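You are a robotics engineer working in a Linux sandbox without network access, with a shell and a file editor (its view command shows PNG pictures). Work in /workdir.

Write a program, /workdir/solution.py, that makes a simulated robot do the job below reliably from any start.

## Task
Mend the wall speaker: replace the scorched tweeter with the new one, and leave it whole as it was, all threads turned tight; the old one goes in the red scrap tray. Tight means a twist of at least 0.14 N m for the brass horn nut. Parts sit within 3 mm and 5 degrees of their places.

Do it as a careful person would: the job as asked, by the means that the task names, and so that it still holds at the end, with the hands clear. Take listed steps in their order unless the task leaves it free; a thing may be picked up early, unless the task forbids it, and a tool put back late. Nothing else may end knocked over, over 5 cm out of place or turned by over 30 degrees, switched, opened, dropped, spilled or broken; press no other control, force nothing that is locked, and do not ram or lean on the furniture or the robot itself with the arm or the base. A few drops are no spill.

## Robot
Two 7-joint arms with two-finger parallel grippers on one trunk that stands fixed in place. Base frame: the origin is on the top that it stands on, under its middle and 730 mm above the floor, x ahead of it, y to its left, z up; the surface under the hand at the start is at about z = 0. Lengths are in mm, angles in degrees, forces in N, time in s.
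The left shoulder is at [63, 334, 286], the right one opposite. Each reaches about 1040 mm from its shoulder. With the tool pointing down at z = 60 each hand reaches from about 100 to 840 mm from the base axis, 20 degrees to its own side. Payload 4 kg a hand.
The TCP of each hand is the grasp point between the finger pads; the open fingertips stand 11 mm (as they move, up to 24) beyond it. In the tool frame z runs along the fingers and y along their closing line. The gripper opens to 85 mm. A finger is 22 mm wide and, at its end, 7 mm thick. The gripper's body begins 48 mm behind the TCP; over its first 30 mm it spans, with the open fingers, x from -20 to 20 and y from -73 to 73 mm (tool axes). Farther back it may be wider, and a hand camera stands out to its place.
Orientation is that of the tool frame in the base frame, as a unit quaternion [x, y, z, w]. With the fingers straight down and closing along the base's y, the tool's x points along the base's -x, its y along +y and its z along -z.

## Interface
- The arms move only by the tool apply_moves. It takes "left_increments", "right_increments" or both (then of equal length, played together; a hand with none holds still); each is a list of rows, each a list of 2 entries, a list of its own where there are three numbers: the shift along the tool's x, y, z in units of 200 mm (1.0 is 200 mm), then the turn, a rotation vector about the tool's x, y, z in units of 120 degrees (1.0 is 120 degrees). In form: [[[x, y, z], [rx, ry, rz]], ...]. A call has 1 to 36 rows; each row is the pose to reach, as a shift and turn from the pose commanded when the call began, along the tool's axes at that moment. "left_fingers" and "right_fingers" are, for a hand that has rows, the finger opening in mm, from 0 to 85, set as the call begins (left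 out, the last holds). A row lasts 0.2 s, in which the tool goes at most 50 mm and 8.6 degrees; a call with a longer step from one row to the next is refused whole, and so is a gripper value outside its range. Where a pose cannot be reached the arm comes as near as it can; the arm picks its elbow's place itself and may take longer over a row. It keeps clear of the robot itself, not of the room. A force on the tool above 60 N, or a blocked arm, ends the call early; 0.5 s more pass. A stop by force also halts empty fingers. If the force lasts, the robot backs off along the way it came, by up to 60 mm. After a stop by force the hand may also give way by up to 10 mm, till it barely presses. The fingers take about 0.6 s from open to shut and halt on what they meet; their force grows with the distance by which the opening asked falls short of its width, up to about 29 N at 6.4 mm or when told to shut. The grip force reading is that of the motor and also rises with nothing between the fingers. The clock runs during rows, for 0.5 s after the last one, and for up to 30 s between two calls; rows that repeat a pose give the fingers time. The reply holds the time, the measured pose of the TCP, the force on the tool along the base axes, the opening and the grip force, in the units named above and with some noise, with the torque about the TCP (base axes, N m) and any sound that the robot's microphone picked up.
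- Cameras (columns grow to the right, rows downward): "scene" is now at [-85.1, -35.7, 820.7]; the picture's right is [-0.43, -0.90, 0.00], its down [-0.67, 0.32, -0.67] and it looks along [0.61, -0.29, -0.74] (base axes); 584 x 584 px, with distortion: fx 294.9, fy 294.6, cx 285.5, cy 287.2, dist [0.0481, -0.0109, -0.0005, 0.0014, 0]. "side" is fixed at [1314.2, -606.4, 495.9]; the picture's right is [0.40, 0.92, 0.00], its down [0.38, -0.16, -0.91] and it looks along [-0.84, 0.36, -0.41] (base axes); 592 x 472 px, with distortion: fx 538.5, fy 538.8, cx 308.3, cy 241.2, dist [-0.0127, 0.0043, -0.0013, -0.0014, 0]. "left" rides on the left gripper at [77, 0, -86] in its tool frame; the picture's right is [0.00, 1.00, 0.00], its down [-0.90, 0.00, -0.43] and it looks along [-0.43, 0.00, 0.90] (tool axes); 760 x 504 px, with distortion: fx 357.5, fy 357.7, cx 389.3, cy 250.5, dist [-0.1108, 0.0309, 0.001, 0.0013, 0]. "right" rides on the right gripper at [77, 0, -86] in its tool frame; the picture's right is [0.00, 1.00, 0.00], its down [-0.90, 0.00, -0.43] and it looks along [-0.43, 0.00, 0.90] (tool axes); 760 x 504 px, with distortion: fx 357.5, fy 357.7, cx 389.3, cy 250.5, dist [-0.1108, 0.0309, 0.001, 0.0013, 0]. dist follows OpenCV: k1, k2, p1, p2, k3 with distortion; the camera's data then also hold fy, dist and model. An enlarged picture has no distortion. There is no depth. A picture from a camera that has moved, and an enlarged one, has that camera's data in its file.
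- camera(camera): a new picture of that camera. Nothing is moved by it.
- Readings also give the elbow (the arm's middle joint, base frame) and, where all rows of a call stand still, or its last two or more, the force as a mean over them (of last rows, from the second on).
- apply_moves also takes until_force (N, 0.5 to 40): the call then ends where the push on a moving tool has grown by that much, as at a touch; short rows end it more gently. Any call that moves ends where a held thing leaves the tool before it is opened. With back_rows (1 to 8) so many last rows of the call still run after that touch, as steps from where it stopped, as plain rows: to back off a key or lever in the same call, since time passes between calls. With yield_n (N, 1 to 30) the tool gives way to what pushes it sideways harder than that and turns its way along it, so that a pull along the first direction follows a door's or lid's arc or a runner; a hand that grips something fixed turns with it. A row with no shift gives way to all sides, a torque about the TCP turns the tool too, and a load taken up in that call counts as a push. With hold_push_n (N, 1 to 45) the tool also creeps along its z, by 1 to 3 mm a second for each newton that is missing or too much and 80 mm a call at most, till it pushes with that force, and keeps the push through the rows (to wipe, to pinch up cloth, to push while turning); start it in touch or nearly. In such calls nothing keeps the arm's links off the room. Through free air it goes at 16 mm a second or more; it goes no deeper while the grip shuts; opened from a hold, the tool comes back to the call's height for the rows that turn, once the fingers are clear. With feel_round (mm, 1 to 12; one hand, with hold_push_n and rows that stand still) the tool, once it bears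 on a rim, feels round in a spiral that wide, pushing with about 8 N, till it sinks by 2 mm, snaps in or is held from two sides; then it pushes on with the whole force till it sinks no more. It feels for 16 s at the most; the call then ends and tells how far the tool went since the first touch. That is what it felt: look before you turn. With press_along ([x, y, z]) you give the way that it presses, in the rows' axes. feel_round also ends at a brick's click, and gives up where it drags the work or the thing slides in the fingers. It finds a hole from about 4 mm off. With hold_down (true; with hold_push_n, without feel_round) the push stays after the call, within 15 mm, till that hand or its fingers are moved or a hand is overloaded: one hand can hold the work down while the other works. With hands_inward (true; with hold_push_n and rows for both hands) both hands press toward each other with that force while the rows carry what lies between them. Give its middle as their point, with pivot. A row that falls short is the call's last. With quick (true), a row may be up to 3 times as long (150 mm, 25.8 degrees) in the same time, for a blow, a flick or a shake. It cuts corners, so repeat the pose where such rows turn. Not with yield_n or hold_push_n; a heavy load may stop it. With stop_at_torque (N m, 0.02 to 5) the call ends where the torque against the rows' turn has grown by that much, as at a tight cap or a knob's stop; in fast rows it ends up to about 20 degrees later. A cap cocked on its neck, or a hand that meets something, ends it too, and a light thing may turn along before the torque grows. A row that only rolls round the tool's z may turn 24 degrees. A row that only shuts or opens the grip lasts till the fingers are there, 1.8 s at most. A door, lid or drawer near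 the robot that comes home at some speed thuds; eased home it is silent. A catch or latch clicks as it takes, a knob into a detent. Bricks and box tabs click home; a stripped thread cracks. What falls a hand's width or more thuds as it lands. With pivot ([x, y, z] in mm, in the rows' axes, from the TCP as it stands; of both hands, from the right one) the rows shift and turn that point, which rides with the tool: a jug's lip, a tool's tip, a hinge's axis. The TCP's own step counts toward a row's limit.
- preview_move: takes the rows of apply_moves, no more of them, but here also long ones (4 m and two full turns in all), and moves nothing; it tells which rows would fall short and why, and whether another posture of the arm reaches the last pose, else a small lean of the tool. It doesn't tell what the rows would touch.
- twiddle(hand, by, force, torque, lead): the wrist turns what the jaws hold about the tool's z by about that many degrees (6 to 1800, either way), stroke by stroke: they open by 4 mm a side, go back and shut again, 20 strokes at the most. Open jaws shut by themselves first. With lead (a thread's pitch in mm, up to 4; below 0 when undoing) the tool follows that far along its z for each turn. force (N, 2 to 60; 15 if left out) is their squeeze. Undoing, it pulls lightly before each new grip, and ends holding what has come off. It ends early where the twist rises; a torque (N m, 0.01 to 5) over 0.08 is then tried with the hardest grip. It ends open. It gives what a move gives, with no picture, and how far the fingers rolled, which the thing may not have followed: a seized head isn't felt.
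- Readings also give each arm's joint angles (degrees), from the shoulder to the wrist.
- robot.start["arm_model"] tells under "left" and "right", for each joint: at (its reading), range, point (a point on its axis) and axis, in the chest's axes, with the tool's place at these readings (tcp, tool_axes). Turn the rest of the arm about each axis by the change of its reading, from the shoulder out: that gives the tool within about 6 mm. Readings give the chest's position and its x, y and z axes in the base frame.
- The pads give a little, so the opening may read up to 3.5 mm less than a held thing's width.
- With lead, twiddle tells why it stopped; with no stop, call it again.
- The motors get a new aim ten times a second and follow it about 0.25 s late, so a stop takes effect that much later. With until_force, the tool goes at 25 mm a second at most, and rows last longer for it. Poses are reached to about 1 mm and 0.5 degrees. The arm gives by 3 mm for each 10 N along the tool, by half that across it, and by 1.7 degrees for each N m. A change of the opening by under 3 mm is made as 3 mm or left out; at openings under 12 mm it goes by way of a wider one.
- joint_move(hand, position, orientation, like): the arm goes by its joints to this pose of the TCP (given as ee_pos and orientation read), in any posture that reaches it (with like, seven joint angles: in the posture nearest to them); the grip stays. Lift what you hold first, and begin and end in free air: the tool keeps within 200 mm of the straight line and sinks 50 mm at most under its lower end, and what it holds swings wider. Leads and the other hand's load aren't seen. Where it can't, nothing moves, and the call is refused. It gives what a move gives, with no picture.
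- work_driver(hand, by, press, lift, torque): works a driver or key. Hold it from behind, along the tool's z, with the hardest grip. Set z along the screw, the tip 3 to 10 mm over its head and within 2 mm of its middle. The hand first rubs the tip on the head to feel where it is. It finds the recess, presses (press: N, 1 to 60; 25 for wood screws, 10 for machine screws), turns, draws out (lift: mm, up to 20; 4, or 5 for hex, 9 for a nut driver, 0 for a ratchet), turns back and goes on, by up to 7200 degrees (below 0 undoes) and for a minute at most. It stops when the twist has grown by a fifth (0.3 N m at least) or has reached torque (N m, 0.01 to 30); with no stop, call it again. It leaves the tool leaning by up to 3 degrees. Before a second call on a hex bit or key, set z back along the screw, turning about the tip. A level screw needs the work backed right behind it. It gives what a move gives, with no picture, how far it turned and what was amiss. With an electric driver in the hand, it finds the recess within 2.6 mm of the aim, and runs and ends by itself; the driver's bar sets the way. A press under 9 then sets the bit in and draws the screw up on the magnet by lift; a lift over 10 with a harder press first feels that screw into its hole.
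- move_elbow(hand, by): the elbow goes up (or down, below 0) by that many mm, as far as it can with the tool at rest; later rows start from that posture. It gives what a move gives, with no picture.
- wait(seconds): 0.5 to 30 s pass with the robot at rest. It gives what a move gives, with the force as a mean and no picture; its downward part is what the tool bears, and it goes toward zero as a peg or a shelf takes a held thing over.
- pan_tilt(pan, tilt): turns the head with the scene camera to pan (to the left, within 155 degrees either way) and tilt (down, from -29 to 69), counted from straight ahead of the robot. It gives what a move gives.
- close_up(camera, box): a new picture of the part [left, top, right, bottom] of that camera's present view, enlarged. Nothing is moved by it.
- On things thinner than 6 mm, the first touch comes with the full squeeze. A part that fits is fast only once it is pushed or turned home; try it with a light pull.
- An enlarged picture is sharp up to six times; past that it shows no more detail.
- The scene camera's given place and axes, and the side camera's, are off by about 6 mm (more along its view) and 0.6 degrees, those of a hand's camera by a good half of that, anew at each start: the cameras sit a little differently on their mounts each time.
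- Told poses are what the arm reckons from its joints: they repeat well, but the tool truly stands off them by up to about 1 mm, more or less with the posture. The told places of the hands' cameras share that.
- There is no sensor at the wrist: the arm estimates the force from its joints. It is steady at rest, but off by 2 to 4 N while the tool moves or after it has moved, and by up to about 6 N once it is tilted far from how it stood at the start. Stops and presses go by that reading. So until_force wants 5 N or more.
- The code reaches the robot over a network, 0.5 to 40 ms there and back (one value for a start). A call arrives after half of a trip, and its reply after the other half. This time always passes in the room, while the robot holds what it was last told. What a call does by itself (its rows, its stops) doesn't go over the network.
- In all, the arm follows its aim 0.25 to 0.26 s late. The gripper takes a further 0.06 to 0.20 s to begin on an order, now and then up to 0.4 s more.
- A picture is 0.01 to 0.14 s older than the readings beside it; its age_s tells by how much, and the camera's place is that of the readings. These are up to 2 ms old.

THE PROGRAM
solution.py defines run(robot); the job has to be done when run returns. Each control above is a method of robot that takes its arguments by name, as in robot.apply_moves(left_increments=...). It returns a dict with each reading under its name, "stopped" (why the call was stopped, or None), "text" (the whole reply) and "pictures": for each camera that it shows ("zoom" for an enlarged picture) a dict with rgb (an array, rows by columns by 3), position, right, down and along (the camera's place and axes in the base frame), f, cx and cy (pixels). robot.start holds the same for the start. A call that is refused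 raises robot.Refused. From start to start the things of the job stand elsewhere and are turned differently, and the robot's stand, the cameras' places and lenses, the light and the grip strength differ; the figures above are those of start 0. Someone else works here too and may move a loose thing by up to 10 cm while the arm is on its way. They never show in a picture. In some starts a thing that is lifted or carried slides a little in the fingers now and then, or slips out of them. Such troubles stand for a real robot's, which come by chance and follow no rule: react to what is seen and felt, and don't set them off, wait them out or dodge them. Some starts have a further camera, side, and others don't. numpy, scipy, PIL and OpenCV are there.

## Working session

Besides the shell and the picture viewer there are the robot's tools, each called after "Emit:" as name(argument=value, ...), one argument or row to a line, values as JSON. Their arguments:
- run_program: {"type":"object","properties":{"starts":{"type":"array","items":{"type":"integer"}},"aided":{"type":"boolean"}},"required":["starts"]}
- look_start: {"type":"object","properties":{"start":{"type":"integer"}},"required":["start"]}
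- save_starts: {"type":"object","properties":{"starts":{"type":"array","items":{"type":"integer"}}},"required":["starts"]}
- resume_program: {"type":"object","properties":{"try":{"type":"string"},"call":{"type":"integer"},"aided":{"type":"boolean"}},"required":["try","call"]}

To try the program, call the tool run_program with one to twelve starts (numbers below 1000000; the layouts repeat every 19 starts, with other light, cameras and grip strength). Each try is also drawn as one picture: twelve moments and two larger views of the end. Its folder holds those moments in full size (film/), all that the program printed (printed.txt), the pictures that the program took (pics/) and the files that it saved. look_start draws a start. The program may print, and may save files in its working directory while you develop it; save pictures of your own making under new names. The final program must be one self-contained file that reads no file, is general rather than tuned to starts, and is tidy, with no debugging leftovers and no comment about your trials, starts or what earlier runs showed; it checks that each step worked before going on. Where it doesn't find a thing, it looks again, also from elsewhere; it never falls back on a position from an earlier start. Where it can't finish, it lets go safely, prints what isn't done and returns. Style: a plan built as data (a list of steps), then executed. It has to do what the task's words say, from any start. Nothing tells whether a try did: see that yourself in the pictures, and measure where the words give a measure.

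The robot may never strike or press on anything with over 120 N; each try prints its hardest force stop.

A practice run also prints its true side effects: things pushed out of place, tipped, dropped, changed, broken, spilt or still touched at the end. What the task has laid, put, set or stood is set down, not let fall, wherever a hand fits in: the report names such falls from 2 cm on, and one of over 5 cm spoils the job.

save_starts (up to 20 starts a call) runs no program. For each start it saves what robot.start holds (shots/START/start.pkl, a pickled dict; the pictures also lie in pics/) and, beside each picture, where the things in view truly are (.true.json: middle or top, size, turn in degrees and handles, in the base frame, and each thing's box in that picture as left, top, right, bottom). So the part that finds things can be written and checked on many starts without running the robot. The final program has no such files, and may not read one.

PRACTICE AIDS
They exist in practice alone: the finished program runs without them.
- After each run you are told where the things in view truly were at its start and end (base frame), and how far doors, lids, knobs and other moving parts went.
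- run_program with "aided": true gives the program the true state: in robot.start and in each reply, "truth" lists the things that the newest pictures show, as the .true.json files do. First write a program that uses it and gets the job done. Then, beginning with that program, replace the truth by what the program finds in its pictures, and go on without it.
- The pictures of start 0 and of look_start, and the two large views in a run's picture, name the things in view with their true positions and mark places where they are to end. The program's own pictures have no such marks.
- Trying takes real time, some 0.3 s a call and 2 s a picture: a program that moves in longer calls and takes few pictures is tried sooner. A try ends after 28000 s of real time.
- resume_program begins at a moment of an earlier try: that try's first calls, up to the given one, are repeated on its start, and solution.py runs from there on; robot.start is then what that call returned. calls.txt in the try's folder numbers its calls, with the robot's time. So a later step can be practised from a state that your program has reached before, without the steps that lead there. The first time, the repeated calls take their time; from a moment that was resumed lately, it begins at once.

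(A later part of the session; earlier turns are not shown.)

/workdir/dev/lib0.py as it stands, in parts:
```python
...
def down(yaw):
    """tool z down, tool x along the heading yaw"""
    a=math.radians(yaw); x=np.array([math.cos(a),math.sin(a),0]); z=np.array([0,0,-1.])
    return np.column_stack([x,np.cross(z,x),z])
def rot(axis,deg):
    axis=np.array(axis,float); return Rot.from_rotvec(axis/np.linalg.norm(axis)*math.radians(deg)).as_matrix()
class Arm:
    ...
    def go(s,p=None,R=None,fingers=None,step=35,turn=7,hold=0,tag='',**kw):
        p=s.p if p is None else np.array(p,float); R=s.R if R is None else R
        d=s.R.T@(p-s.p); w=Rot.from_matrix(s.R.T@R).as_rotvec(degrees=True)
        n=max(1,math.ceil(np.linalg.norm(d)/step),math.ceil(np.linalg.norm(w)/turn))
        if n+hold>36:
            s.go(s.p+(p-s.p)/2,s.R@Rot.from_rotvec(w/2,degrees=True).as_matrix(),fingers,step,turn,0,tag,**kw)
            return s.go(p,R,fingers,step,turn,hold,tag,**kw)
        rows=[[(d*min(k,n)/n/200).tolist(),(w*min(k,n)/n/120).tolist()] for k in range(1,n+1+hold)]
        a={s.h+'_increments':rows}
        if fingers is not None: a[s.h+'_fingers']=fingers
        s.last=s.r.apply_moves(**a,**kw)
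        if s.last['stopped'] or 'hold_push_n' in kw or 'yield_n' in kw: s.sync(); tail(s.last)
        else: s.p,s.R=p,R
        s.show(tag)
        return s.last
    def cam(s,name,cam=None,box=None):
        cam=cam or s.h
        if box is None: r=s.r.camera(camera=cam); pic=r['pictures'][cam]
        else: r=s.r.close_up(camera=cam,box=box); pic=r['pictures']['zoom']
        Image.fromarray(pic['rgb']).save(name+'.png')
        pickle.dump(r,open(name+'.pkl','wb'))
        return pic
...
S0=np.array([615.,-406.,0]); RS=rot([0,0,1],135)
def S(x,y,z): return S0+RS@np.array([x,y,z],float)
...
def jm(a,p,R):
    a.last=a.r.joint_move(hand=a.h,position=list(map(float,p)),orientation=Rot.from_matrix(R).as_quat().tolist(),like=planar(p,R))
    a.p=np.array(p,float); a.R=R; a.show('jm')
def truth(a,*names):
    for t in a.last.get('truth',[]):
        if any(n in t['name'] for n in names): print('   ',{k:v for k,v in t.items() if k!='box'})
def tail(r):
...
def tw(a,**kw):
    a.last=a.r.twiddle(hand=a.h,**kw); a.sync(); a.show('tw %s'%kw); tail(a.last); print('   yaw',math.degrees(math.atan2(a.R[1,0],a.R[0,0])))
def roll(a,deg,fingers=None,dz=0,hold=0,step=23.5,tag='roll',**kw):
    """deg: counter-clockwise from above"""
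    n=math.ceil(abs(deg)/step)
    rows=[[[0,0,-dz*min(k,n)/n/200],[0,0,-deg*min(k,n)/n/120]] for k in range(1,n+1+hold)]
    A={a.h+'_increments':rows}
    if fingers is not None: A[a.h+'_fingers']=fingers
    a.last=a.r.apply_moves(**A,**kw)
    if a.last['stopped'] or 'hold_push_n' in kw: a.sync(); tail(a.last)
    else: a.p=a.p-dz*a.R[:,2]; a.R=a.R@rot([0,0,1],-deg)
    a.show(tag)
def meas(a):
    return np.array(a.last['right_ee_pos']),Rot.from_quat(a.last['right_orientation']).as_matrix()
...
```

Emit:
resume_program(
  try="007_start0",
  call=186,
)

```text
start 0: the program ran to its end; ended at 493 s after 41 calls; force stops 0; side effects: none; picture: runs/008_start0/film.png
truly, at the start (base frame, mm): new tweeter middle [801.0, -387.0, 29.0], turned 81.0 degrees; tweeter spacer ring middle [615.0, -406.0, 88.0], turned 135.0 degrees; horn plate middle [615.0, -406.0, 90.0], turned 135.0 degrees; brass horn nut middle [649.0, -372.0, 110.0], turned 135.0 degrees; brass horn nut middle [581.0, -440.0, 110.0], turned 135.0 degrees; tweeter guard middle [615.0, -406.0, 98.0], turned 135.0 degrees; scorched tweeter middle [615.0, -406.0, 73.0], turned 135.0 degrees; horn scrap top [408.0, -271.0, 14.0], turned 135.0 degrees; speaker leaflet middle [466.0, -595.0, 173.0], turned 135.0 degrees; repair work board middle [581.0, -479.0, 20.0], turned 135.0 degrees; red scrap tray middle [408.0, -271.0, 25.0], turned 135.0 degrees; wall speaker middle [663.0, -454.0, 61.0], turned 135.0 degrees
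truly, at the end (base frame, mm): new tweeter middle [801.0, -387.0, 29.0], turned 81.0 degrees; tweeter spacer ring middle [743.0, -322.0, 16.0], turned 135.0 degrees; horn plate middle [513.0, -149.0, 30.0], turned 135.0 degrees; brass horn nut middle [668.0, -269.0, 22.0], turned 131.0 degrees; brass horn nut middle [487.0, -350.0, 22.0], turned -53.0 degrees; tweeter guard middle [589.0, -240.0, 47.0], turned 137.0 degrees; scorched tweeter middle [408.0, -271.0, 33.0], turned 135.0 degrees; horn scrap top [408.0, -271.0, 14.0], turned 135.0 degrees; wall speaker middle [663.0, -455.0, 61.0], turned 135.0 degrees; repair work board middle [582.0, -479.0, 20.0], turned 135.0 degrees; speaker leaflet middle [466.0, -595.0, 173.0], turned 135.0 degrees; red scrap tray middle [408.0, -271.0, 25.0], turned 135.0 degrees
z 0.02 o 85.2 g 0.0 q [-11, 40, -6, 70, 4, 71, 50] 
y- t 478.9 p [ -0.2  -0.4 199.5] F [0.1, -0.3, -0.6] Tz 0.07 o 85.2 g 0.2 q [-11, 40, -6, 70, 4, 71, 50] 
y- t 479.6 p [ -0.2  -0.2 199.4] F [0.0, -0.3, -0.5] Tz 0.07 o 85.2 g 0.1 q [-11, 40, -6, 70, 4, 71, 50] 
 t 480.3 p [  0.1  -0.5 169.8] F [1.1, 0.5, 0.0] Tz -0.05 o 85.2 g 0.1 q [-11, 41, -6, 73, 5, 67, 50] 
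    err [-0.3 -0.4  0.2] [ 0.22 -0.53 -0.03]
s t 481.0 p [ -0.    0.1 169.4] F [0.9, 0.1, 0.4] Tz -0.2 o 85.2 g 0.0 q [-11, 41, -6, 74, 4, 66, 50] 
    err [0.1 0.1 0.6] [ 0.06  0.15 -0.03]
s t 481.7 p [ -0.6   0.3 170.3] F [0.7, 0.1, 0.6] Tz -0.12 o 85.2 g 0.1 q [-11, 41, -6, 73, 4, 66, 50] 
    err [-0.2  0.6 -0.3] [ 0.06  0.15 -0.03]
s t 482.4 p [  0.7   0.  169.3] F [-0.1, 0.6, 1.2] Tz -0.01 o 85.2 g 0.0 q [-11, 41, -6, 73, 4, 67, 50] 
    err [ 0.5 -0.5  0.7] [-0.27 -0.24 -0.03]
s t 483.2 p [ -0.5  -0.2 170.3] F [0.4, 0.2, 0.8] Tz -0.16 o 85.2 g 0.3 q [-11, 41, -6, 73, 4, 66, 50] 
    err [-0.5  0.2 -0.3] [-0.09  0.21 -0.03]
s t 483.9 p [ -0.4  -0.1 170.4] F [0.3, 0.2, 0.9] Tz -0.16 o 85.2 g 0.0 q [-11, 41, -6, 73, 4, 66, 50] 
z- t 484.8 p [  0.1   0.4 166.7] F [1.0, 0.1, 0.8] Tz -0.06 o 85.2 g 0.0 q [-11, 41, -6, 74, 4, 66, 50] 
z- t 485.7 p [ -0.1   0.3 162.6] F [0.6, -0.4, -0.1] Tz 0.02 o 85.2 g 0.1 q [-11, 41, -6, 74, 4, 65, 50] 
z- t 486.6 p [ -0.1   0.3 157.9] F [0.4, -0.4, 0.0] Tz -0.06 o 85.2 g 0.1 q [-11, 41, -6, 74, 4, 64, 50] 
z- t 487.5 p [  0.1   0.5 154. ] F [0.7, -0.5, -0.1] Tz -0.1 o 85.2 g 0.0 q [-11, 42, -6, 75, 5, 64, 50] 
z- t 488.4 p [  0.1   0.1 150.3] F [1.0, -0.3, 0.1] Tz -0.06 o 85.2 g 0.0 q [-11, 42, -6, 75, 5, 63, 50] 
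 t 489.3 p [ -0.1 -48.2 168.9] F [-0.5, 0.4, -1.1] Tz -0.05 o 85.2 g 0.1 q [-7, 45, -6, 64, 5, 71, 46] 
    err [-0.16 -0.06  1.1 ] [ 0.26 -0.64  0.08]
s t 490.1 p [ -0.4 -47.9 170.2] F [-0.3, 0.0, -1.2] Tz 0.0 o 85.2 g 0.0 q [-7, 45, -6, 65, 4, 70, 46] 
    err [-0.16  0.34 -0.2 ] [-0.04  0.11  0.08]
s t 490.8 p [ -0.2 -47.9 170.1] F [-0.3, 0.1, -1.3] Tz 0.0 o 85.2 g 0.0 q [-7, 45, -6, 65, 4, 70, 46] 
    err [-0.06  0.24 -0.1 ] [-0.04  0.11 -0.03]
s t 491.5 p [ -0.2 -47.9 170.1] F [-0.3, -0.1, -1.3] Tz 0.0 o 85.2 g 0.0 q [-7, 45, -6, 65, 4, 70, 46] 
    err [-0.06  0.24 -0.1 ] [-0.04  0.11 -0.03]
s t 492.2 p [ -0.2 -47.9 170.1] F [-0.3, 0.1, -1.3] Tz 0.0 o 85.2 g 0.1 q [-7, 45, -6, 65, 4, 70, 46] 
    err [-0.06  0.24 -0.1 ] [-0.04  0.11 -0.03]
s t 492.9 p [  1.1 -48.5 170. ] F [-0.2, 0.1, -1.1] Tz -0.07 o 85.2 g 0.0 q [-7, 45, -6, 66, 4, 70, 46]
```

```bash
cd /workdir/runs/008_start0; cut -c1-62 printed.txt
```

```text
 t 462.4 p [ -0.8  -0.4 199.4] F [0.4, 0.3, -1.0] Tz 0.09 o 85
w t 463.4 p [ -0.6  -0.3 199.1] F [0.3, 0.4, -1.2] Tz 0.05 o 8
w t 464.4 p [ -0.6  -0.3 199.2] F [0.3, 0.4, -1.4] Tz 0.05 o 8
w t 465.4 p [ -0.6  -0.3 199.2] F [0.4, 0.4, -1.3] Tz 0.05 o 8
x+ t 466.1 p [ -0.6  -0.3 199.2] F [0.3, 0.4, -1.4] Tz 0.05 o 
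x+ t 466.8 p [  0.4  -0.1 199.1] F [0.5, 0.5, -1.0] Tz 0.02 o 
x+ t 467.5 p [  0.4  -0.1 199.3] F [0.3, 0.4, -1.1] Tz 0.02 o 
x+ t 468.2 p [  0.4  -0.1 199.2] F [0.4, 0.6, -1.1] Tz 0.02 o 
x+ t 468.9 p [  0.4  -0.1 199.2] F [0.2, 0.5, -1.0] Tz 0.02 o 
x+ t 469.7 p [  1.8  -0.8 199.2] F [0.3, 0.0, -1.2] Tz 0.06 o 
x- t 470.4 p [  1.7  -0.7 199.1] F [0.3, -0.1, -1.2] Tz 0.06 o
x- t 471.1 p [  0.6  -0.8 198.9] F [-0.1, 0.0, -0.9] Tz 0.09 o
x- t 471.8 p [  0.6  -0.9 198.9] F [-0.2, 0.1, -0.9] Tz 0.09 o
x- t 472.5 p [  0.4   0.3 198.9] F [0.0, -0.3, -1.0] Tz 0.03 o
x- t 473.2 p [ -0.5  -0.5 199.3] F [0.1, -0.5, -0.4] Tz -0.01 
x- t 473.9 p [ -0.4  -0.4 199.2] F [0.1, -0.8, -0.6] Tz -0.04 
y+ t 474.6 p [ -0.5  -0.5 199.4] F [0.0, -0.8, -0.7] Tz -0.04 
y+ t 475.3 p [ -0.4  -0.4 199.2] F [0.1, -0.7, -0.7] Tz -0.04 
y+ t 476.1 p [ -0.4   0.7 199.4] F [0.0, -0.7, -0.6] Tz 0.02 o
y+ t 476.8 p [ -0.4   0.6 199.5] F [0.0, -0.7, -0.5] Tz 0.02 o
y- t 477.5 p [ -0.4   0.6 199.4] F [0.0, -0.7, -0.7] Tz 0.02 o
y- t 478.2 p [ -0.4   0.6 199.4] F [0.1, -0.7, -0.6] Tz 0.02 o
y- t 478.9 p [ -0.2  -0.4 199.5] F [0.1, -0.3, -0.6] Tz 0.07 o
y- t 479.6 p [ -0.2  -0.2 199.4] F [0.0, -0.3, -0.5] Tz 0.07 o
 t 480.3 p [  0.1  -0.5 169.8] F [1.1, 0.5, 0.0] Tz -0.05 o 85
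    err [-0.3 -0.4  0.2] [ 0.22 -0.53 -0.03]
s t 481.0 p [ -0.    0.1 169.4] F [0.9, 0.1, 0.4] Tz -0.2 o 85
    err [0.1 0.1 0.6] [ 0.06  0.15 -0.03]
s t 481.7 p [ -0.6   0.3 170.3] F [0.7, 0.1, 0.6] Tz -0.12 o 8
    err [-0.2  0.6 -0.3] [ 0.06  0.15 -0.03]
s t 482.4 p [  0.7   0.  169.3] F [-0.1, 0.6, 1.2] Tz -0.01 o 
    err [ 0.5 -0.5  0.7] [-0.27 -0.24 -0.03]
s t 483.2 p [ -0.5  -0.2 170.3] F [0.4, 0.2, 0.8] Tz -0.16 o 8
    err [-0.5  0.2 -0.3] [-0.09  0.21 -0.03]
s t 483.9 p [ -0.4  -0.1 170.4] F [0.3, 0.2, 0.9] Tz -0.16 o 8
z- t 484.8 p [  0.1   0.4 166.7] F [1.0, 0.1, 0.8] Tz -0.06 o 
z- t 485.7 p [ -0.1   0.3 162.6] F [0.6, -0.4, -0.1] Tz 0.02 o
z- t 486.6 p [ -0.1   0.3 157.9] F [0.4, -0.4, 0.0] Tz -0.06 o
z- t 487.5 p [  0.1   0.5 154. ] F [0.7, -0.5, -0.1] Tz -0.1 o
z- t 488.4 p [  0.1   0.1 150.3] F [1.0, -0.3, 0.1] Tz -0.06 o
 t 489.3 p [ -0.1 -48.2 168.9] F [-0.5, 0.4, -1.1] Tz -0.05 o 
    err [-0.16 -0.06  1.1 ] [ 0.26 -0.64  0.08]
s t 490.1 p [ -0.4 -47.9 170.2] F [-0.3, 0.0, -1.2] Tz 0.0 o 8
    err [-0.16  0.34 -0.2 ] [-0.04  0.11  0.08]
s t 490.8 p [ -0.2 -47.9 170.1] F [-0.3, 0.1, -1.3] Tz 0.0 o 8
    err [-0.06  0.24 -0.1 ] [-0.04  0.11 -0.03]
s t 491.5 p [ -0.2 -47.9 170.1] F [-0.3, -0.1, -1.3] Tz 0.0 o 
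    err [-0.06  0.24 -0.1 ] [-0.04  0.11 -0.03]
s t 492.2 p [ -0.2 -47.9 170.1] F [-0.3, 0.1, -1.3] Tz 0.0 o 8
    err [-0.06  0.24 -0.1 ] [-0.04  0.11 -0.03]
s t 492.9 p [  1.1 -48.5 170. ] F [-0.2, 0.1, -1.1] Tz -0.07 o
```

```bash
cd /workdir; cat >> dev/lib0.py <<'E'
def probe(a,x,y,z0,z1,offs,f=6):
    for dx,dy in offs:
        a.go(S(x+dx,y+dy,z0),down(45),tag='#'); m=np.round(RS.T@(meas(a)[0]-S0)-[x,y,0],1)
        a.go(S(x+dx,y+dy,z1),step=2,until_force=f,tag='#'); e=np.round(RS.T@(meas(a)[0]-S0)-[x,y,0],1)
        print('PROBE',(dx,dy),m[:2],'->',e,a.last['right_contact_force'],a.last['right_opening'],bool(a.last['stopped']))
        a.go(S(x+dx,y+dy,z0),down(45),step=5,tag='#')
def put(a,x,y,z,op,R=None):
    a.go(S(x,y,z+8),R); a.go(S(x,y,z-5),step=2,until_force=5,tag='down'); a.go(fingers=op); a.go(S(x,y,z+45))
E
cat > dev/t1.py <<'E'
import time
def run(robot):
    a=Arm(robot); D=down(45)
    T=np.array([801,-387,36.]); R=down(-5)@rot([0,1,0],20); print(R)
    a.go(S(-60,-100,200)); jm(a,T+[-20,0,150],R)
    a.go(T-R[:,2]*70,R,fingers=80); a.cam('w0')
    a.go(T-R[:,2]*8); a.go(fingers=0,tag='grip'); a.cam('w1')
    a.go(a.p+[0,0,120]); a.cam('w2'); truth(a,'new')
    p=S(130,-10,0)
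    a.go(S(-60,-100,190));a.go([p[0],p[1],190]); a.go([p[0],p[1],60]); a.go([p[0],p[1],30],step=2,until_force=5,tag='down'); a.go(fingers=75); a.go(a.p+[0,0,100]); a.cam('w3'); truth(a,'new')
    c=[t for t in a.last['truth'] if t['name']=='new tweeter'][0]['centre']
    jm(a,[c[0],c[1],170],D); a.go([c[0],c[1],90],fingers=72); a.cam('w4'); a.cam('w4z',box=[270,150,510,310]); a.go([c[0],c[1],49]); a.go(fingers=0,tag='grip'); a.cam('w5')
    a.go([c[0],c[1],170]); a.go(S(0,0,170)); a.go(S(0,0,120)); a.cam('w6'); truth(a,'new')
    probe(a,0,0,114,88,[(0,0),(1,0),(2,0),(3,0),(0,1.5),(0,-1.5),(0,-3),(0,0)])
    a.go(S(0,0,88),step=2,until_force=6,tag='in'); a.go(fingers=72); a.go(S(0,0,150)); a.cam('w7'); truth(a,'new')
    a.go(S(-30,-150,150)); a.go(S(-30,-150,70)); a.cam('x0'); truth(a,'ring'); a.go(S(-30,-150,31)); a.go(fingers=0,tag='grip'); a.go(S(-30,-150,160)); a.go(S(0,0,160)); a.go(S(0,0,125)); a.cam('x1'); truth(a,'ring')
    probe(a,0,0,118,98,[(0,0),(1,0),(2,0),(3,0),(0,1.5),(0,-1.5),(0,-3),(0,0)])
    a.go(S(0,0,98),step=2,until_force=6,tag='in'); a.go(fingers=72); a.go(S(0,0,150)); a.cam('x2'); truth(a,'ring')
    a.go(S(0,0,190)); a.go(S(255,-110,190)); a.go(S(255,-110,100)); a.cam('y0'); truth(a,'plate'); a.go(S(255,-110,48)); a.go(fingers=0,tag='grip'); a.go(S(255,-110,190)); a.go(S(0,0,190)); a.go(S(0,0,155)); a.cam('y1'); truth(a,'plate')
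    probe(a,0,0,155,103,[(0,0),(1,0),(2,0),(3,0),(0,1.5),(0,-1.5),(0,-3),(0,0)])
    a.go(S(0,0,103),step=2,until_force=6,tag='in'); a.go(fingers=72); a.go(S(0,0,150)); a.cam('y2'); truth(a,'plate')
E
cat dev/lib0.py dev/t1.py > solution.py
```

```text
(no output)
```

Emit:
resume_program(
  try="007_start0",
  call=186,
  aided=true,
)

```text
start 0: the program crashed; ended at 484 s after 17 calls; force stops 1, the hardest at 68 N; side effects: none; picture: runs/009_start0/film.png
truly, at the start (base frame, mm): new tweeter middle [801.0, -387.0, 29.0], turned 81.0 degrees; tweeter spacer ring middle [615.0, -406.0, 88.0], turned 135.0 degrees; horn plate middle [615.0, -406.0, 90.0], turned 135.0 degrees; brass horn nut middle [649.0, -372.0, 110.0], turned 135.0 degrees; brass horn nut middle [581.0, -440.0, 110.0], turned 135.0 degrees; tweeter guard middle [615.0, -406.0, 98.0], turned 135.0 degrees; scorched tweeter middle [615.0, -406.0, 73.0], turned 135.0 degrees; horn scrap top [408.0, -271.0, 14.0], turned 135.0 degrees; speaker leaflet middle [466.0, -595.0, 173.0], turned 135.0 degrees; repair work board middle [581.0, -479.0, 20.0], turned 135.0 degrees; red scrap tray middle [408.0, -271.0, 25.0], turned 135.0 degrees; wall speaker middle [663.0, -454.0, 61.0], turned 135.0 degrees
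truly, at the end (base frame, mm): new tweeter middle [843.0, -449.0, 29.0], turned 81.0 degrees; tweeter spacer ring middle [743.0, -322.0, 16.0], turned 135.0 degrees; horn plate middle [513.0, -149.0, 30.0], turned 135.0 degrees; brass horn nut middle [668.0, -269.0, 22.0], turned 131.0 degrees; brass horn nut middle [487.0, -350.0, 22.0], turned -53.0 degrees; tweeter guard middle [605.0, -215.0, 42.0], turned 135.0 degrees; scorched tweeter middle [408.0, -271.0, 33.0], turned 135.0 degrees; horn scrap top [408.0, -271.0, 14.0], turned 135.0 degrees; red scrap tray middle [408.0, -271.0, 25.0], turned 135.0 degrees; wall speaker middle [663.0, -455.0, 61.0], turned 135.0 degrees; repair work board middle [582.0, -479.0, 20.0], turned 135.0 degrees; speaker leaflet middle [466.0, -595.0, 173.0], turned 135.0 degrees
.3] Tz 0.01 o 0.0 g 20.2 q [2, 53, 17, 54, -16, 55, 8] 
    {'name': 'new tweeter', 'centre': [843.0, -449.0, 29.0], 'size': [52.0, 52.0, 38.0], 'yaw': 81.0, 'tilt': 0, 'foot_top_z': [10.0, 48.0]}
 t 472.6 p [-59.5 -99.8 189.7] F [0.2, 0.2, -0.5] Tz -0.01 o 0.0 g 20.5 q [5, 41, 16, 73, -15, 48, 10] 
 t 474.6 p [130.3  -9.8 190.5] F [0.2, 0.6, 0.0] Tz -0.09 o 0.0 g 21.3 q [21, 18, 20, 114, -7, 29, -2] 
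   >> stops so far: 1, the hardest at 68 N | stopped in row 4 (right hand): the force on the tool passed its limit at 68 N (the readings are from after the stop); the commanded pose is now the measured one {'stops so far': '1, the hardest at 68 N'}
 t 476.2 p [110.9 -10.   97.6] F [-0.4, 0.1, -0.2] Tz -0.12 o 0.0 g 0.0 q [10, 29, 10, 122, -14, 6, 4] STOP
   >> stops so far: 1, the hardest at 68 N | stopped in row 22 (right hand): the force on the tool changed by as much as was asked; the commanded pose now lies on the row's line, as far along as the tool got {'stops so far': '1, the hardest at 68 N'}
down t 481.1 p [120.7 -10.4  63.2] F [0.4, 0.8, 0.8] Tz -0.25 o 0.0 g 0.1 q [8, 34, 6, 124, -15, -2, 4] STOP
 t 482.4 p [120.  -10.1  63.2] F [0.8, 0.4, -0.3] Tz -0.1 o 75.1 g 0.1 q [9, 34, 7, 124, -15, -1, 4] 
 t 483.5 p [121.3 -10.5 163.5] F [0.7, 0.9, -1.2] Tz -0.21 o 75.1 g 0.0 q [20, 20, 20, 119, -11, 18, 0] 
    {'name': 'new tweeter', 'centre': [843.0, -449.0, 29.0], 'size': [52.0, 52.0, 38.0], 'yaw': 81.0, 'tilt': 0, 'foot_top_z': [10.0, 48.0]}
Traceback (most recent call last):
  File "solution.py", line 103, in run
    jm(a,[c[0],c[1],170],D); a.go([c[0],c[1],90],fingers=72); a.cam('w4'); a.cam('w4z',box=[270,150,510,310]); a.go([c[0],c[1],49]); a.go(fingers=0,tag='grip'); a.cam('w5')
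    ~~^^^^^^^^^^^^^^^^^^^^^
  File "solution.py", line 56, in jm
    a.last=a.r.joint_move(hand=a.h,position=list(map(float,p)),orientation=Rot.from_matrix(R).as_quat().tolist(),like=planar(p,R))
           ~~~~~~~~~~~~~~^^^^^^^^^^^^^^^^^^^^^^^^^^^^^^^^^^^^^^^^^^^^^^^^^^^^^^^^^^^^^^^^^^^^^^^^^^^^^^^^^^^^^^^^^^^^^^^^^^^^^^^^^
Refused: it found no way there; nothing moved
```

```bash
cd /workdir/runs/009_start0; grep -v '^ t \|>>\|^#' printed.txt | cut -c1-150
```

```text
[[ 0.93611681 -0.08715574  0.34071865]
 [-0.08189961 -0.9961947  -0.02980902]
 [ 0.34202014  0.         -0.93969262]]
jm t 465.7 p [-103.8 -130.5  186.5] F [-0.2, 0.5, -0.8] Tz 0.12 o 85.2 g 0.0 q [2, 49, 16, 58, -16, 55, 8] 
grip t 469.6 p [-115.9 -143.3   43.3] F [0.6, 0.3, -0.3] Tz -0.02 o 0.0 g 21.4 q [1, 60, 13, 61, -17, 40, 10] 
    {'name': 'new tweeter', 'centre': [843.0, -449.0, 29.0], 'size': [52.0, 52.0, 38.0], 'yaw': 81.0, 'tilt': 0, 'foot_top_z': [10.0, 48.0]}
down t 481.1 p [120.7 -10.4  63.2] F [0.4, 0.8, 0.8] Tz -0.25 o 0.0 g 0.1 q [8, 34, 6, 124, -15, -2, 4] STOP
    {'name': 'new tweeter', 'centre': [843.0, -449.0, 29.0], 'size': [52.0, 52.0, 38.0], 'yaw': 81.0, 'tilt': 0, 'foot_top_z': [10.0, 48.0]}
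Traceback (most recent call last):
  File "solution.py", line 103, in run
    jm(a,[c[0],c[1],170],D); a.go([c[0],c[1],90],fingers=72); a.cam('w4'); a.cam('w4z',box=[270,150,510,310]); a.go([c[0],c[1],49]); a.go(fingers=0,ta
    ~~^^^^^^^^^^^^^^^^^^^^^
  File "solution.py", line 56, in jm
    a.last=a.r.joint_move(hand=a.h,position=list(map(float,p)),orientation=Rot.from_matrix(R).as_quat().tolist(),like=planar(p,R))
           ~~~~~~~~~~~~~~^^^^^^^^^^^^^^^^^^^^^^^^^^^^^^^^^^^^^^^^^^^^^^^^^^^^^^^^^^^^^^^^^^^^^^^^^^^^^^^^^^^^^^^^^^^^^^^^^^^^^^^^^
Refused: it found no way there; nothing moved
```

```bash
cd /workdir; python3 - <<'E'
L=open('dev/t1.py').read().split('\n')
i=[k for k,l in enumerate(L) if 'T=np.array' in l][0]; j=[k for k,l in enumerate(L) if "a.cam('w6')" in l][0]
L[i:j+1]=["    a.go(S(242,51,170),D,fingers=66); a.go(S(242,51,53)); a.go(fingers=0,tag='grip'); a.go(S(242,51,170)); a.go(S(0,0,170)); a.go(S(0,0,120)); a.cam('w6'); truth(a,'scor')"]
open('dev/t1.py','w').write('\n'.join(L).replace("truth(a,'new')","truth(a,'scor')"))
E
cat dev/lib0.py dev/t1.py > solution.py
```

```text
(no output)
```

Emit:
resume_program(
  try="007_start0",
  call=186,
  aided=true,
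)

```text
start 0: the program ran to its end; ended at 626 s after 110 calls; force stops 0; side effects: none; picture: runs/010_start0/film.png
truly, at the start (base frame, mm): new tweeter middle [801.0, -387.0, 29.0], turned 81.0 degrees; tweeter spacer ring middle [615.0, -406.0, 88.0], turned 135.0 degrees; horn plate middle [615.0, -406.0, 90.0], turned 135.0 degrees; brass horn nut middle [649.0, -372.0, 110.0], turned 135.0 degrees; brass horn nut middle [581.0, -440.0, 110.0], turned 135.0 degrees; tweeter guard middle [615.0, -406.0, 98.0], turned 135.0 degrees; scorched tweeter middle [615.0, -406.0, 73.0], turned 135.0 degrees; horn scrap top [408.0, -271.0, 14.0], turned 135.0 degrees; speaker leaflet middle [466.0, -595.0, 173.0], turned 135.0 degrees; repair work board middle [581.0, -479.0, 20.0], turned 135.0 degrees; red scrap tray middle [408.0, -271.0, 25.0], turned 135.0 degrees; wall speaker middle [663.0, -454.0, 61.0], turned 135.0 degrees
truly, at the end (base frame, mm): new tweeter middle [801.0, -387.0, 29.0], turned 81.0 degrees; tweeter spacer ring middle [708.0, -344.0, 16.0], turned 167.0 degrees; horn plate middle [614.0, -407.0, 90.0], turned 135.0 degrees; brass horn nut middle [668.0, -269.0, 22.0], turned 131.0 degrees; brass horn nut middle [487.0, -350.0, 22.0], turned -53.0 degrees; tweeter guard middle [589.0, -240.0, 47.0], turned 137.0 degrees; scorched tweeter middle [615.0, -406.0, 73.0], turned 135.0 degrees; horn scrap top [408.0, -271.0, 14.0], turned 135.0 degrees; wall speaker middle [663.0, -455.0, 61.0], turned 135.0 degrees; repair work board middle [582.0, -479.0, 20.0], turned 135.0 degrees; speaker leaflet middle [466.0, -595.0, 173.0], turned 135.0 degrees; red scrap tray middle [408.0, -271.0, 25.0], turned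 135.0 degrees
) [0.1 1.5] -> [  0.1   0.4 109.3] [1.9, 0.6, 0.4] 54.0 True
# t 596.7 p [ -0.3   2.8 154.6] F [-0.1, 0.6, -1.8] Tz 0.02 o 54.0 g 28.7 q [-13, 42, -9, 75, 7, 64, 49] 
# t 597.4 p [  0.1  -0.5 154.6] F [-0.2, 0.5, -1.6] Tz -0.17 o 54.0 g 28.9 q [-13, 42, -9, 75, 7, 64, 48] 
   >> stopped in row 26 (right hand): the force on the tool changed by as much as was asked; the commanded pose now lies on the row's line, as far along as the tool got {}
# t 603.2 p [ -0.2  -0.8 109.3] F [-0.9, 0.7, 0.6] Tz 0.12 o 54.0 g 28.6 q [-12, 45, -8, 78, 7, 58, 48] STOP
PROBE (0, -1.5) [ 0.1 -0.5] -> [ -0.2  -0.8 109.3] [-0.9, 0.7, 0.6] 54.0 True
# t 605.7 p [ -0.1  -0.9 155.4] F [0.1, 1.2, -1.6] Tz -0.16 o 54.0 g 28.8 q [-12, 42, -9, 74, 6, 64, 48] 
# t 606.4 p [  0.6  -2.5 154.9] F [-0.3, 1.3, -1.9] Tz -0.05 o 54.0 g 28.5 q [-12, 42, -9, 74, 6, 64, 48] 
   >> stopped in row 5 (right hand): the force on the tool changed by as much as was asked; the commanded pose now lies on the row's line, as far along as the tool got {}
# t 608.0 p [  0.4  -2.8 150.2] F [-0.5, 0.8, 0.9] Tz 0.01 o 54.0 g 27.9 q [-12, 42, -9, 75, 6, 64, 48] STOP
PROBE (0, -3) [ 0.6 -2.5] -> [  0.4  -2.8 150.2] [-0.5, 0.8, 0.9] 54.0 True
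# t 608.8 p [ -0.4  -3.3 154.7] F [0.0, 1.3, -1.2] Tz 0.14 o 54.0 g 28.6 q [-12, 42, -9, 74, 6, 65, 48] 
# t 609.5 p [ -0.9   0.2 155.1] F [0.2, 1.1, -1.1] Tz 0.0 o 54.0 g 28.9 q [-13, 42, -9, 74, 6, 65, 49] 
   >> stopped in row 26 (right hand): the force on the tool changed by as much as was asked; the commanded pose now lies on the row's line, as far along as the tool got {}
# t 615.2 p [ -0.7  -0.3 109. ] F [0.7, 1.0, 0.3] Tz -0.09 o 54.0 g 29.3 q [-13, 45, -9, 77, 7, 58, 48] STOP
PROBE (0, 0) [-0.9  0.2] -> [ -0.7  -0.3 109. ] [0.7, 1.0, 0.3] 54.0 True
# t 617.7 p [  0.4   0.6 155.1] F [0.7, -0.3, -0.8] Tz -0.11 o 54.0 g 28.7 q [-13, 42, -9, 75, 7, 64, 48] 
   >> stopped in row 26 (right hand): the force on the tool changed by as much as was asked; the commanded pose now lies on the row's line, as far along as the tool got {}
in t 623.5 p [  0.5   0.2 109.3] F [1.0, 0.1, 1.4] Tz 0.0 o 54.0 g 28.6 q [-13, 45, -9, 78, 7, 58, 48] STOP
 t 624.6 p [  0.6   0.1 109.2] F [1.3, 0.5, 0.8] Tz 0.01 o 72.0 g 0.1 q [-13, 45, -9, 78, 7, 58, 48] 
 t 625.5 p [ -0.2   0.5 149.8] F [0.7, 0.8, 0.1] Tz 0.05 o 72.0 g 0.0 q [-13, 42, -9, 75, 7, 63, 48] 
    {'name': 'horn plate', 'centre': [614.0, -407.0, 90.0], 'size': [54.0, 118.0, 39.0], 'yaw': 135.0, 'tilt': 0, 'foot_top_z': [70.0, 109.0]}
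```

```bash
cd /workdir/runs/010_start0; grep -v '^ t \|>>\|^#' printed.txt | cut -c1-130; tail -1 calls.txt
```

```text
grip t 466.7 p [242.3  51.3  53.2] F [-0.2, 0.3, -0.8] Tz 0.14 o 51.1 g 28.6 q [4, 32, -7, 123, 8, 27, 27] 
    {'name': 'scorched tweeter', 'centre': [616.0, -406.0, 99.0], 'size': [52.0, 52.0, 38.0], 'yaw': 135.0, 'tilt': 0, 'foot_top_z
PROBE (0, 0) [-0.5  0.4] -> [-0.1  0.1 93.3] [0.3, 0.0, -0.3] 51.1 True
PROBE (1, 0) [1.  0.6] -> [ 0.8  0.3 93.2] [0.5, 0.2, -0.3] 51.1 True
PROBE (2, 0) [2.5 0.2] -> [ 1.1  0.4 93.4] [0.4, -1.2, -0.4] 51.1 True
PROBE (3, 0) [ 3.3 -0.5] -> [  3.9  -0.5 109.5] [0.2, 1.1, -0.8] 51.1 True
PROBE (0, 1.5) [0.6 1.2] -> [ 0.5  1.5 93.2] [-0.1, 0.2, -1.1] 51.1 True
PROBE (0, -1.5) [ 0.3 -1.4] -> [ -0.8  -0.6 108. ] [-0.3, 0.6, -1.8] 51.1 True
PROBE (0, -3) [ 0.6 -3.2] -> [  0.5  -3.2 109. ] [-0.6, 0.6, -0.4] 51.1 True
PROBE (0, 0) [-0.1 -0.8] -> [ -0.7   0.1 107.3] [-1.7, 0.2, 0.0] 51.1 True
in t 508.3 p [ -0.1   0.1 107. ] F [-1.2, -1.3, -1.3] Tz -0.13 o 51.1 g 28.8 q [-12, 45, -7, 78, 6, 58, 48] STOP
    {'name': 'scorched tweeter', 'centre': [615.0, -406.0, 73.0], 'size': [52.0, 52.0, 38.0], 'yaw': 135.0, 'tilt': 0, 'foot_top_z
    {'name': 'tweeter spacer ring', 'centre': [733.0, -320.0, 16.0], 'size': [52.0, 52.0, 11.0], 'yaw': 135.0, 'tilt': 0, 'foot_to
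grip t 516.0 p [ -28.7 -151.6   34. ] F [-1.5, 0.8, 3.2] Tz -0.04 o 0.0 g 19.0 q [-1, 67, -6, 43, 6, 70, 42] 
    {'name': 'tweeter spacer ring', 'centre': [708.0, -344.0, 16.0], 'size': [52.0, 52.0, 11.0], 'yaw': 167.0, 'tilt': 0, 'foot_to
PROBE (0, 0) [0.2 0.2] -> [  0.1   0.1 116. ] [0.4, 1.7, -0.3] 0.0 True
PROBE (1, 0) [1.1 0.1] -> [  0.6   0.4 115.9] [0.4, 1.1, 0.5] 0.0 True
PROBE (2, 0) [ 2.  -0.8] -> [  2.   -0.7 115.9] [0.9, 1.3, 0.8] 0.0 True
PROBE (3, 0) [3.9 0.1] -> [  3.4  -0.1 115.9] [0.0, 0.9, 0.0] 0.0 True
PROBE (0, 1.5) [0.1 2.2] -> [  0.4   2.1 115.9] [0.0, 1.7, 0.1] 0.0 True
PROBE (0, -1.5) [-0.4 -1.6] -> [ -0.6  -1.8 116. ] [-0.1, 0.4, 0.7] 0.0 True
PROBE (0, -3) [ 0.5 -2.3] -> [  0.5  -2.2 115.9] [-0.7, 0.4, 0.8] 0.0 True
PROBE (0, 0) [-0.3 -0.4] -> [ -0.3  -0.1 116. ] [-0.1, 0.5, 0.9] 0.0 True
in t 543.4 p [ -0.4  -0.3 115.8] F [-0.2, 0.3, 0.4] Tz -0.13 o 0.0 g 22.2 q [-12, 45, -8, 77, 6, 59, 48] STOP
    {'name': 'tweeter spacer ring', 'centre': [708.0, -344.0, 16.0], 'size': [52.0, 52.0, 11.0], 'yaw': 167.0, 'tilt': 0, 'foot_to
    {'name': 'horn plate', 'centre': [513.0, -149.0, 30.0], 'size': [54.0, 118.0, 39.0], 'yaw': 135.0, 'tilt': 0, 'foot_top_z': [1
grip t 552.7 p [ 255.3 -110.9   49.1] F [-0.2, -1.2, 5.0] Tz -0.06 o 54.0 g 28.2 q [16, 43, -9, 97, 9, 41, 16] 
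    {'name': 'horn plate', 'centre': [614.0, -406.0, 135.0], 'size': [54.0, 118.0, 39.0], 'yaw': 135.0, 'tilt': 0, 'foot_top_z': [
PROBE (0, 0) [ 0.9 -0.6] -> [  0.2  -1.1 109.2] [-0.1, -0.3, 0.2] 54.0 True
PROBE (1, 0) [1.4 0.7] -> [  1.5   0.4 109.2] [0.0, 1.2, 0.0] 54.0 True
PROBE (2, 0) [2.  0.4] -> [  1.2   0.2 109.2] [0.2, 0.4, -0.1] 54.0 True
PROBE (3, 0) [3.5 0.8] -> [  3.3   0.2 150.1] [0.6, -0.4, -0.6] 54.0 True
PROBE (0, 1.5) [0.1 1.5] -> [  0.1   0.4 109.3] [1.9, 0.6, 0.4] 54.0 True
PROBE (0, -1.5) [ 0.1 -0.5] -> [ -0.2  -0.8 109.3] [-0.9, 0.7, 0.6] 54.0 True
PROBE (0, -3) [ 0.6 -2.5] -> [  0.4  -2.8 150.2] [-0.5, 0.8, 0.9] 54.0 True
PROBE (0, 0) [-0.9  0.2] -> [ -0.7  -0.3 109. ] [0.7, 1.0, 0.3] 54.0 True
in t 623.5 p [  0.5   0.2 109.3] F [1.0, 0.1, 1.4] Tz 0.0 o 54.0 g 28.6 q [-13, 45, -9, 78, 7, 58, 48] STOP
    {'name': 'horn plate', 'centre': [614.0, -407.0, 90.0], 'size': [54.0, 118.0, 39.0], 'yaw': 135.0, 'tilt': 0, 'foot_top_z': [7
296 625.5 s camera
```

```bash
cd /workdir; cat > dev/t1.py <<'E'
import time
def run(robot):
    a=Arm(robot); D=down(45)
    a.go(S(0,0,180),D,fingers=36); a.go(S(130,50,180)); a.go(S(130,50,80)); a.cam('n0'); truth(a,'nut'); a.go(S(130,50,46.5)); a.go(fingers=0,tag='grip'); a.cam('n1');  a.go(S(130,50,170)); a.go(S(0,48,170)); a.go(S(0,48,156)); a.cam('n2'); a.cam('n2z',box=[320,220,470,370]); truth(a,'nut')
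    probe(a,0,48,152,136,[(0,0),(1,0),(0,1),(-1,0),(0,-1),(2,0),(0,2)],5)
    a.cam('n3z',box=[320,220,470,370]);truth(a,'nut')
    a.go(S(0,48,152)); a.go(S(0,48,136),step=1.5,until_force=6,tag='on'); a.cam('n4'); truth(a,'nut')
    for i in range(6):
        tw(a,by=720,force=20,lead=1.0,torque=0.2); a.cam('n5_%d'%i); truth(a,'nut')
        if a.last['stopped']: break
    a.go(a.p+[0,0,30]); a.cam('n6')
E
cat dev/lib0.py dev/t1.py > solution.py; sed -i "s/print('   ',{k:v for k,v in t.items() if k!='box'})/print('   ',t['name'],np.round(RS.T@(np.array(t['centre'])-S0),1),t['yaw'],'tilt',t['tilt'],t['foot_top_z'],{k:v for k,v in t.items() if k not in ('box','name','centre','size','yaw','tilt','foot_top_z')})/" dev/lib0.py;  sed -i "s/a.sync(); tail(a.last)/a.sync()/; s/s.sync(); tail(s.last)/s.sync()/; s/^        s.show(tag)/        if tag not in ('','#'): s.show(tag)/" dev/lib0.py; cat dev/lib0.py dev/t1.py > solution.py
```

```text
(no output)
```

Emit:
resume_program(
  try="010_start0",
  call=296,
  aided=true,
)

```text
start 0: the program ran to its end; ended at 838 s after 47 calls; force stops 0; side effects: none; picture: runs/011_start0/film.png
truly, at the start (base frame, mm): new tweeter middle [801.0, -387.0, 29.0], turned 81.0 degrees; tweeter spacer ring middle [615.0, -406.0, 88.0], turned 135.0 degrees; horn plate middle [615.0, -406.0, 90.0], turned 135.0 degrees; brass horn nut middle [649.0, -372.0, 110.0], turned 135.0 degrees; brass horn nut middle [581.0, -440.0, 110.0], turned 135.0 degrees; tweeter guard middle [615.0, -406.0, 98.0], turned 135.0 degrees; scorched tweeter middle [615.0, -406.0, 73.0], turned 135.0 degrees; horn scrap top [408.0, -271.0, 14.0], turned 135.0 degrees; speaker leaflet middle [466.0, -595.0, 173.0], turned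 135.0 degrees; repair work board middle [581.0, -479.0, 20.0], turned 135.0 degrees; red scrap tray middle [408.0, -271.0, 25.0], turned 135.0 degrees; wall speaker middle [663.0, -454.0, 61.0], turned 135.0 degrees
truly, at the end (base frame, mm): new tweeter middle [801.0, -387.0, 29.0], turned 81.0 degrees; tweeter spacer ring middle [708.0, -344.0, 16.0], turned 167.0 degrees; horn plate middle [609.0, -409.0, 90.0], turned 136.0 degrees; brass horn nut middle [668.0, -269.0, 22.0], turned 131.0 degrees; brass horn nut middle [577.0, -444.0, 110.0], turned -75.0 degrees; tweeter guard middle [589.0, -240.0, 47.0], turned 137.0 degrees; scorched tweeter middle [610.0, -409.0, 73.0], turned 136.0 degrees; horn scrap top [408.0, -271.0, 14.0], turned 135.0 degrees; wall speaker middle [659.0, -457.0, 61.0], turned 136.0 degrees; repair work board middle [582.0, -479.0, 20.0], turned 135.0 degrees; speaker leaflet middle [466.0, -595.0, 173.0], turned 135.0 degrees; red scrap tray middle [408.0, -271.0, 25.0], turned 135.0 degrees
147.6] [-0.8, -0.1, 0.1] 21.1 True
PROBE (0, 1) [0.3 1.2] -> [  0.6   1.2 147.4] [-1.7, 0.1, 0.6] 21.1 True
PROBE (-1, 0) [-1.6 -0.1] -> [ -1.3   0.2 147.6] [-1.5, 0.9, 1.3] 21.1 True
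PROBE (0, -1) [ 0.4 -1.5] -> [  0.1  -1.  141. ] [-0.2, 0.8, 1.2] 21.1 True
PROBE (2, 0) [ 1.8 -0.6] -> [  0.8  -0.6 141. ] [1.9, -0.7, -0.3] 20.9 True
PROBE (0, 2) [3.1 2.1] -> [  3.    2.1 141.4] [-1.4, 3.4, -1.8] 19.9 True
    brass horn nut [  59.4 -134.4   22. ] 131.0 tilt 0 [10.0, 33.0] {}
    brass horn nut [ -0.   53.7 116. ] -67.0 tilt 0 [105.0, 128.0] {}
on t 663.0 p [  0.6  53.  141.6] F [-1.0, 2.3, -1.6] Tz -0.03 o 19.9 g 29.5 q [-18, 39, -9, 82, 7, 60, 52] STOP
    brass horn nut [  59.4 -134.4   22. ] 131.0 tilt 0 [10.0, 33.0] {}
    brass horn nut [ -0.   53.7 116. ] -67.0 tilt 0 [104.0, 127.0] {}
tw {'by': 720, 'force': 20, 'lead': 1.0, 'torque': 0.2} t 711.5 p [  0.6  53.5 140.3] F [0.5, 0.9, -1.4] Tz -0.09 o 31.2 g 0.1 q [7, 42, 35, 83, -25, 64, -103] 
   >> fingers rolled: 720.0 | strokes: 5 {'fingers rolled': 720.0, 'strokes': 5}
   yaw -135.58475572631028
    brass horn nut [  59.4 -134.4   22. ] 131.0 tilt 0 [10.0, 33.0] {}
    brass horn nut [ -0.   53.7 114. ] -68.0 tilt 0 [102.0, 125.0] {}
tw {'by': 720, 'force': 20, 'lead': 1.0, 'torque': 0.2} t 768.8 p [  0.4  52.1 138.5] F [0.5, 0.0, -0.9] Tz 0.07 o 31.2 g 0.0 q [7, 43, 34, 82, -25, 65, -104] 
   >> fingers rolled: 720.0 | strokes: 5 {'fingers rolled': 720.0, 'strokes': 5}
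   yaw -135.681401428095
    brass horn nut [  59.4 -134.4   22. ] 131.0 tilt 0 [10.0, 33.0] {}
    brass horn nut [ -0.   53.7 112. ] -68.0 tilt 0 [100.0, 123.0] {}
tw {'by': 720, 'force': 20, 'lead': 1.0, 'torque': 0.2} t 825.8 p [  0.   52.6 136.9] F [1.4, 1.0, -0.3] Tz 0.02 o 31.2 g 0.1 q [6, 43, 33, 82, -25, 65, -104] 
   >> fingers rolled: 720.0 | strokes: 5 {'fingers rolled': 720.0, 'strokes': 5}
   yaw -135.53414973274826
    brass horn nut [  59.4 -134.4   22. ] 131.0 tilt 0 [10.0, 33.0] {}
    brass horn nut [ -0.   53.7 110. ] -68.0 tilt 0 [98.0, 121.0] {}
tw {'by': 720, 'force': 20, 'lead': 1.0, 'torque': 0.2} t 836.9 p [  0.1  52.8 136.7] F [-0.1, 1.4, 0.0] Tz -0.21 o 31.2 g 0.0 q [7, 43, 35, 82, -26, 65, -109] STOP
   >> fingers rolled: 2.0 | strokes: 2 | stopped: the twist at the wrist rose to the torque asked for {'fingers rolled': 2.0, 'strokes': 2}
   yaw -141.9226294902115
    brass horn nut [  59.4 -134.4   22. ] 131.0 tilt 0 [10.0, 33.0] {}
    brass horn nut [ -0.   53.7 110. ] -75.0 tilt 0 [98.0, 121.0] {}
```

```bash
cd /workdir/runs/011_start0; head -20 printed.txt | cut -c1-130; tail -1 calls.txt
```

```text
    brass horn nut [  59.4 -134.4   22. ] 131.0 tilt 0 [10.0, 33.0] {}
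    brass horn nut [130.1  50.9  22. ] -53.0 tilt 0 [10.0, 33.0] {}
grip t 631.4 p [129.9  49.4  46.3] F [0.2, 0.4, -0.5] Tz -0.08 o 21.1 g 29.2 q [-8, 38, -8, 109, 9, 34, 39] 
    brass horn nut [  59.4 -134.4   22. ] 131.0 tilt 0 [10.0, 33.0] {}
    brass horn nut [ -0.   49.5 131. ] -53.0 tilt 0 [120.0, 143.0] {}
PROBE (0, 0) [0.2 0. ] -> [  0.1  -1.  140.5] [-0.2, 0.9, 0.3] 21.1 True
PROBE (1, 0) [1.3 0.6] -> [  1.3   0.6 147.6] [-0.8, -0.1, 0.1] 21.1 True
PROBE (0, 1) [0.3 1.2] -> [  0.6   1.2 147.4] [-1.7, 0.1, 0.6] 21.1 True
PROBE (-1, 0) [-1.6 -0.1] -> [ -1.3   0.2 147.6] [-1.5, 0.9, 1.3] 21.1 True
PROBE (0, -1) [ 0.4 -1.5] -> [  0.1  -1.  141. ] [-0.2, 0.8, 1.2] 21.1 True
PROBE (2, 0) [ 1.8 -0.6] -> [  0.8  -0.6 141. ] [1.9, -0.7, -0.3] 20.9 True
PROBE (0, 2) [3.1 2.1] -> [  3.    2.1 141.4] [-1.4, 3.4, -1.8] 19.9 True
    brass horn nut [  59.4 -134.4   22. ] 131.0 tilt 0 [10.0, 33.0] {}
    brass horn nut [ -0.   53.7 116. ] -67.0 tilt 0 [105.0, 128.0] {}
on t 663.0 p [  0.6  53.  141.6] F [-1.0, 2.3, -1.6] Tz -0.03 o 19.9 g 29.5 q [-18, 39, -9, 82, 7, 60, 52] STOP
    brass horn nut [  59.4 -134.4   22. ] 131.0 tilt 0 [10.0, 33.0] {}
    brass horn nut [ -0.   53.7 116. ] -67.0 tilt 0 [104.0, 127.0] {}
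tw {'by': 720, 'force': 20, 'lead': 1.0, 'torque': 0.2} t 711.5 p [  0.6  53.5 140.3] F [0.5, 0.9, -1.4] Tz -0.09 o 31.2 g 0.1 q [
   >> fingers rolled: 720.0 | strokes: 5 {'fingers rolled': 720.0, 'strokes': 5}
   yaw -135.58475572631028
343 837.9 s camera
```

```bash
cd /workdir; cat > dev/t1.py <<'E'
import time
def run(robot):
    a=Arm(robot); D=down(45)
    roll(a,150); a.go(a.p+[0,0,-30],step=10)
    def T():
        a.cam('x'); truth(a,'nut','wall')
    for tq in (0.2,0.25,0.3,0.35,0.45,0.6):
        tw(a,by=90,force=20,lead=1.0,torque=tq); 
        a.last=robot.camera(camera='right'); print([ (t['yaw'],t['centre']) for t in a.last['truth'] if ('nut' in t['name'] and t['centre'][2]>50) or 'wall' in t['name']])
E
cat dev/lib0.py dev/t1.py > solution.py
```

```text
(no output)
```

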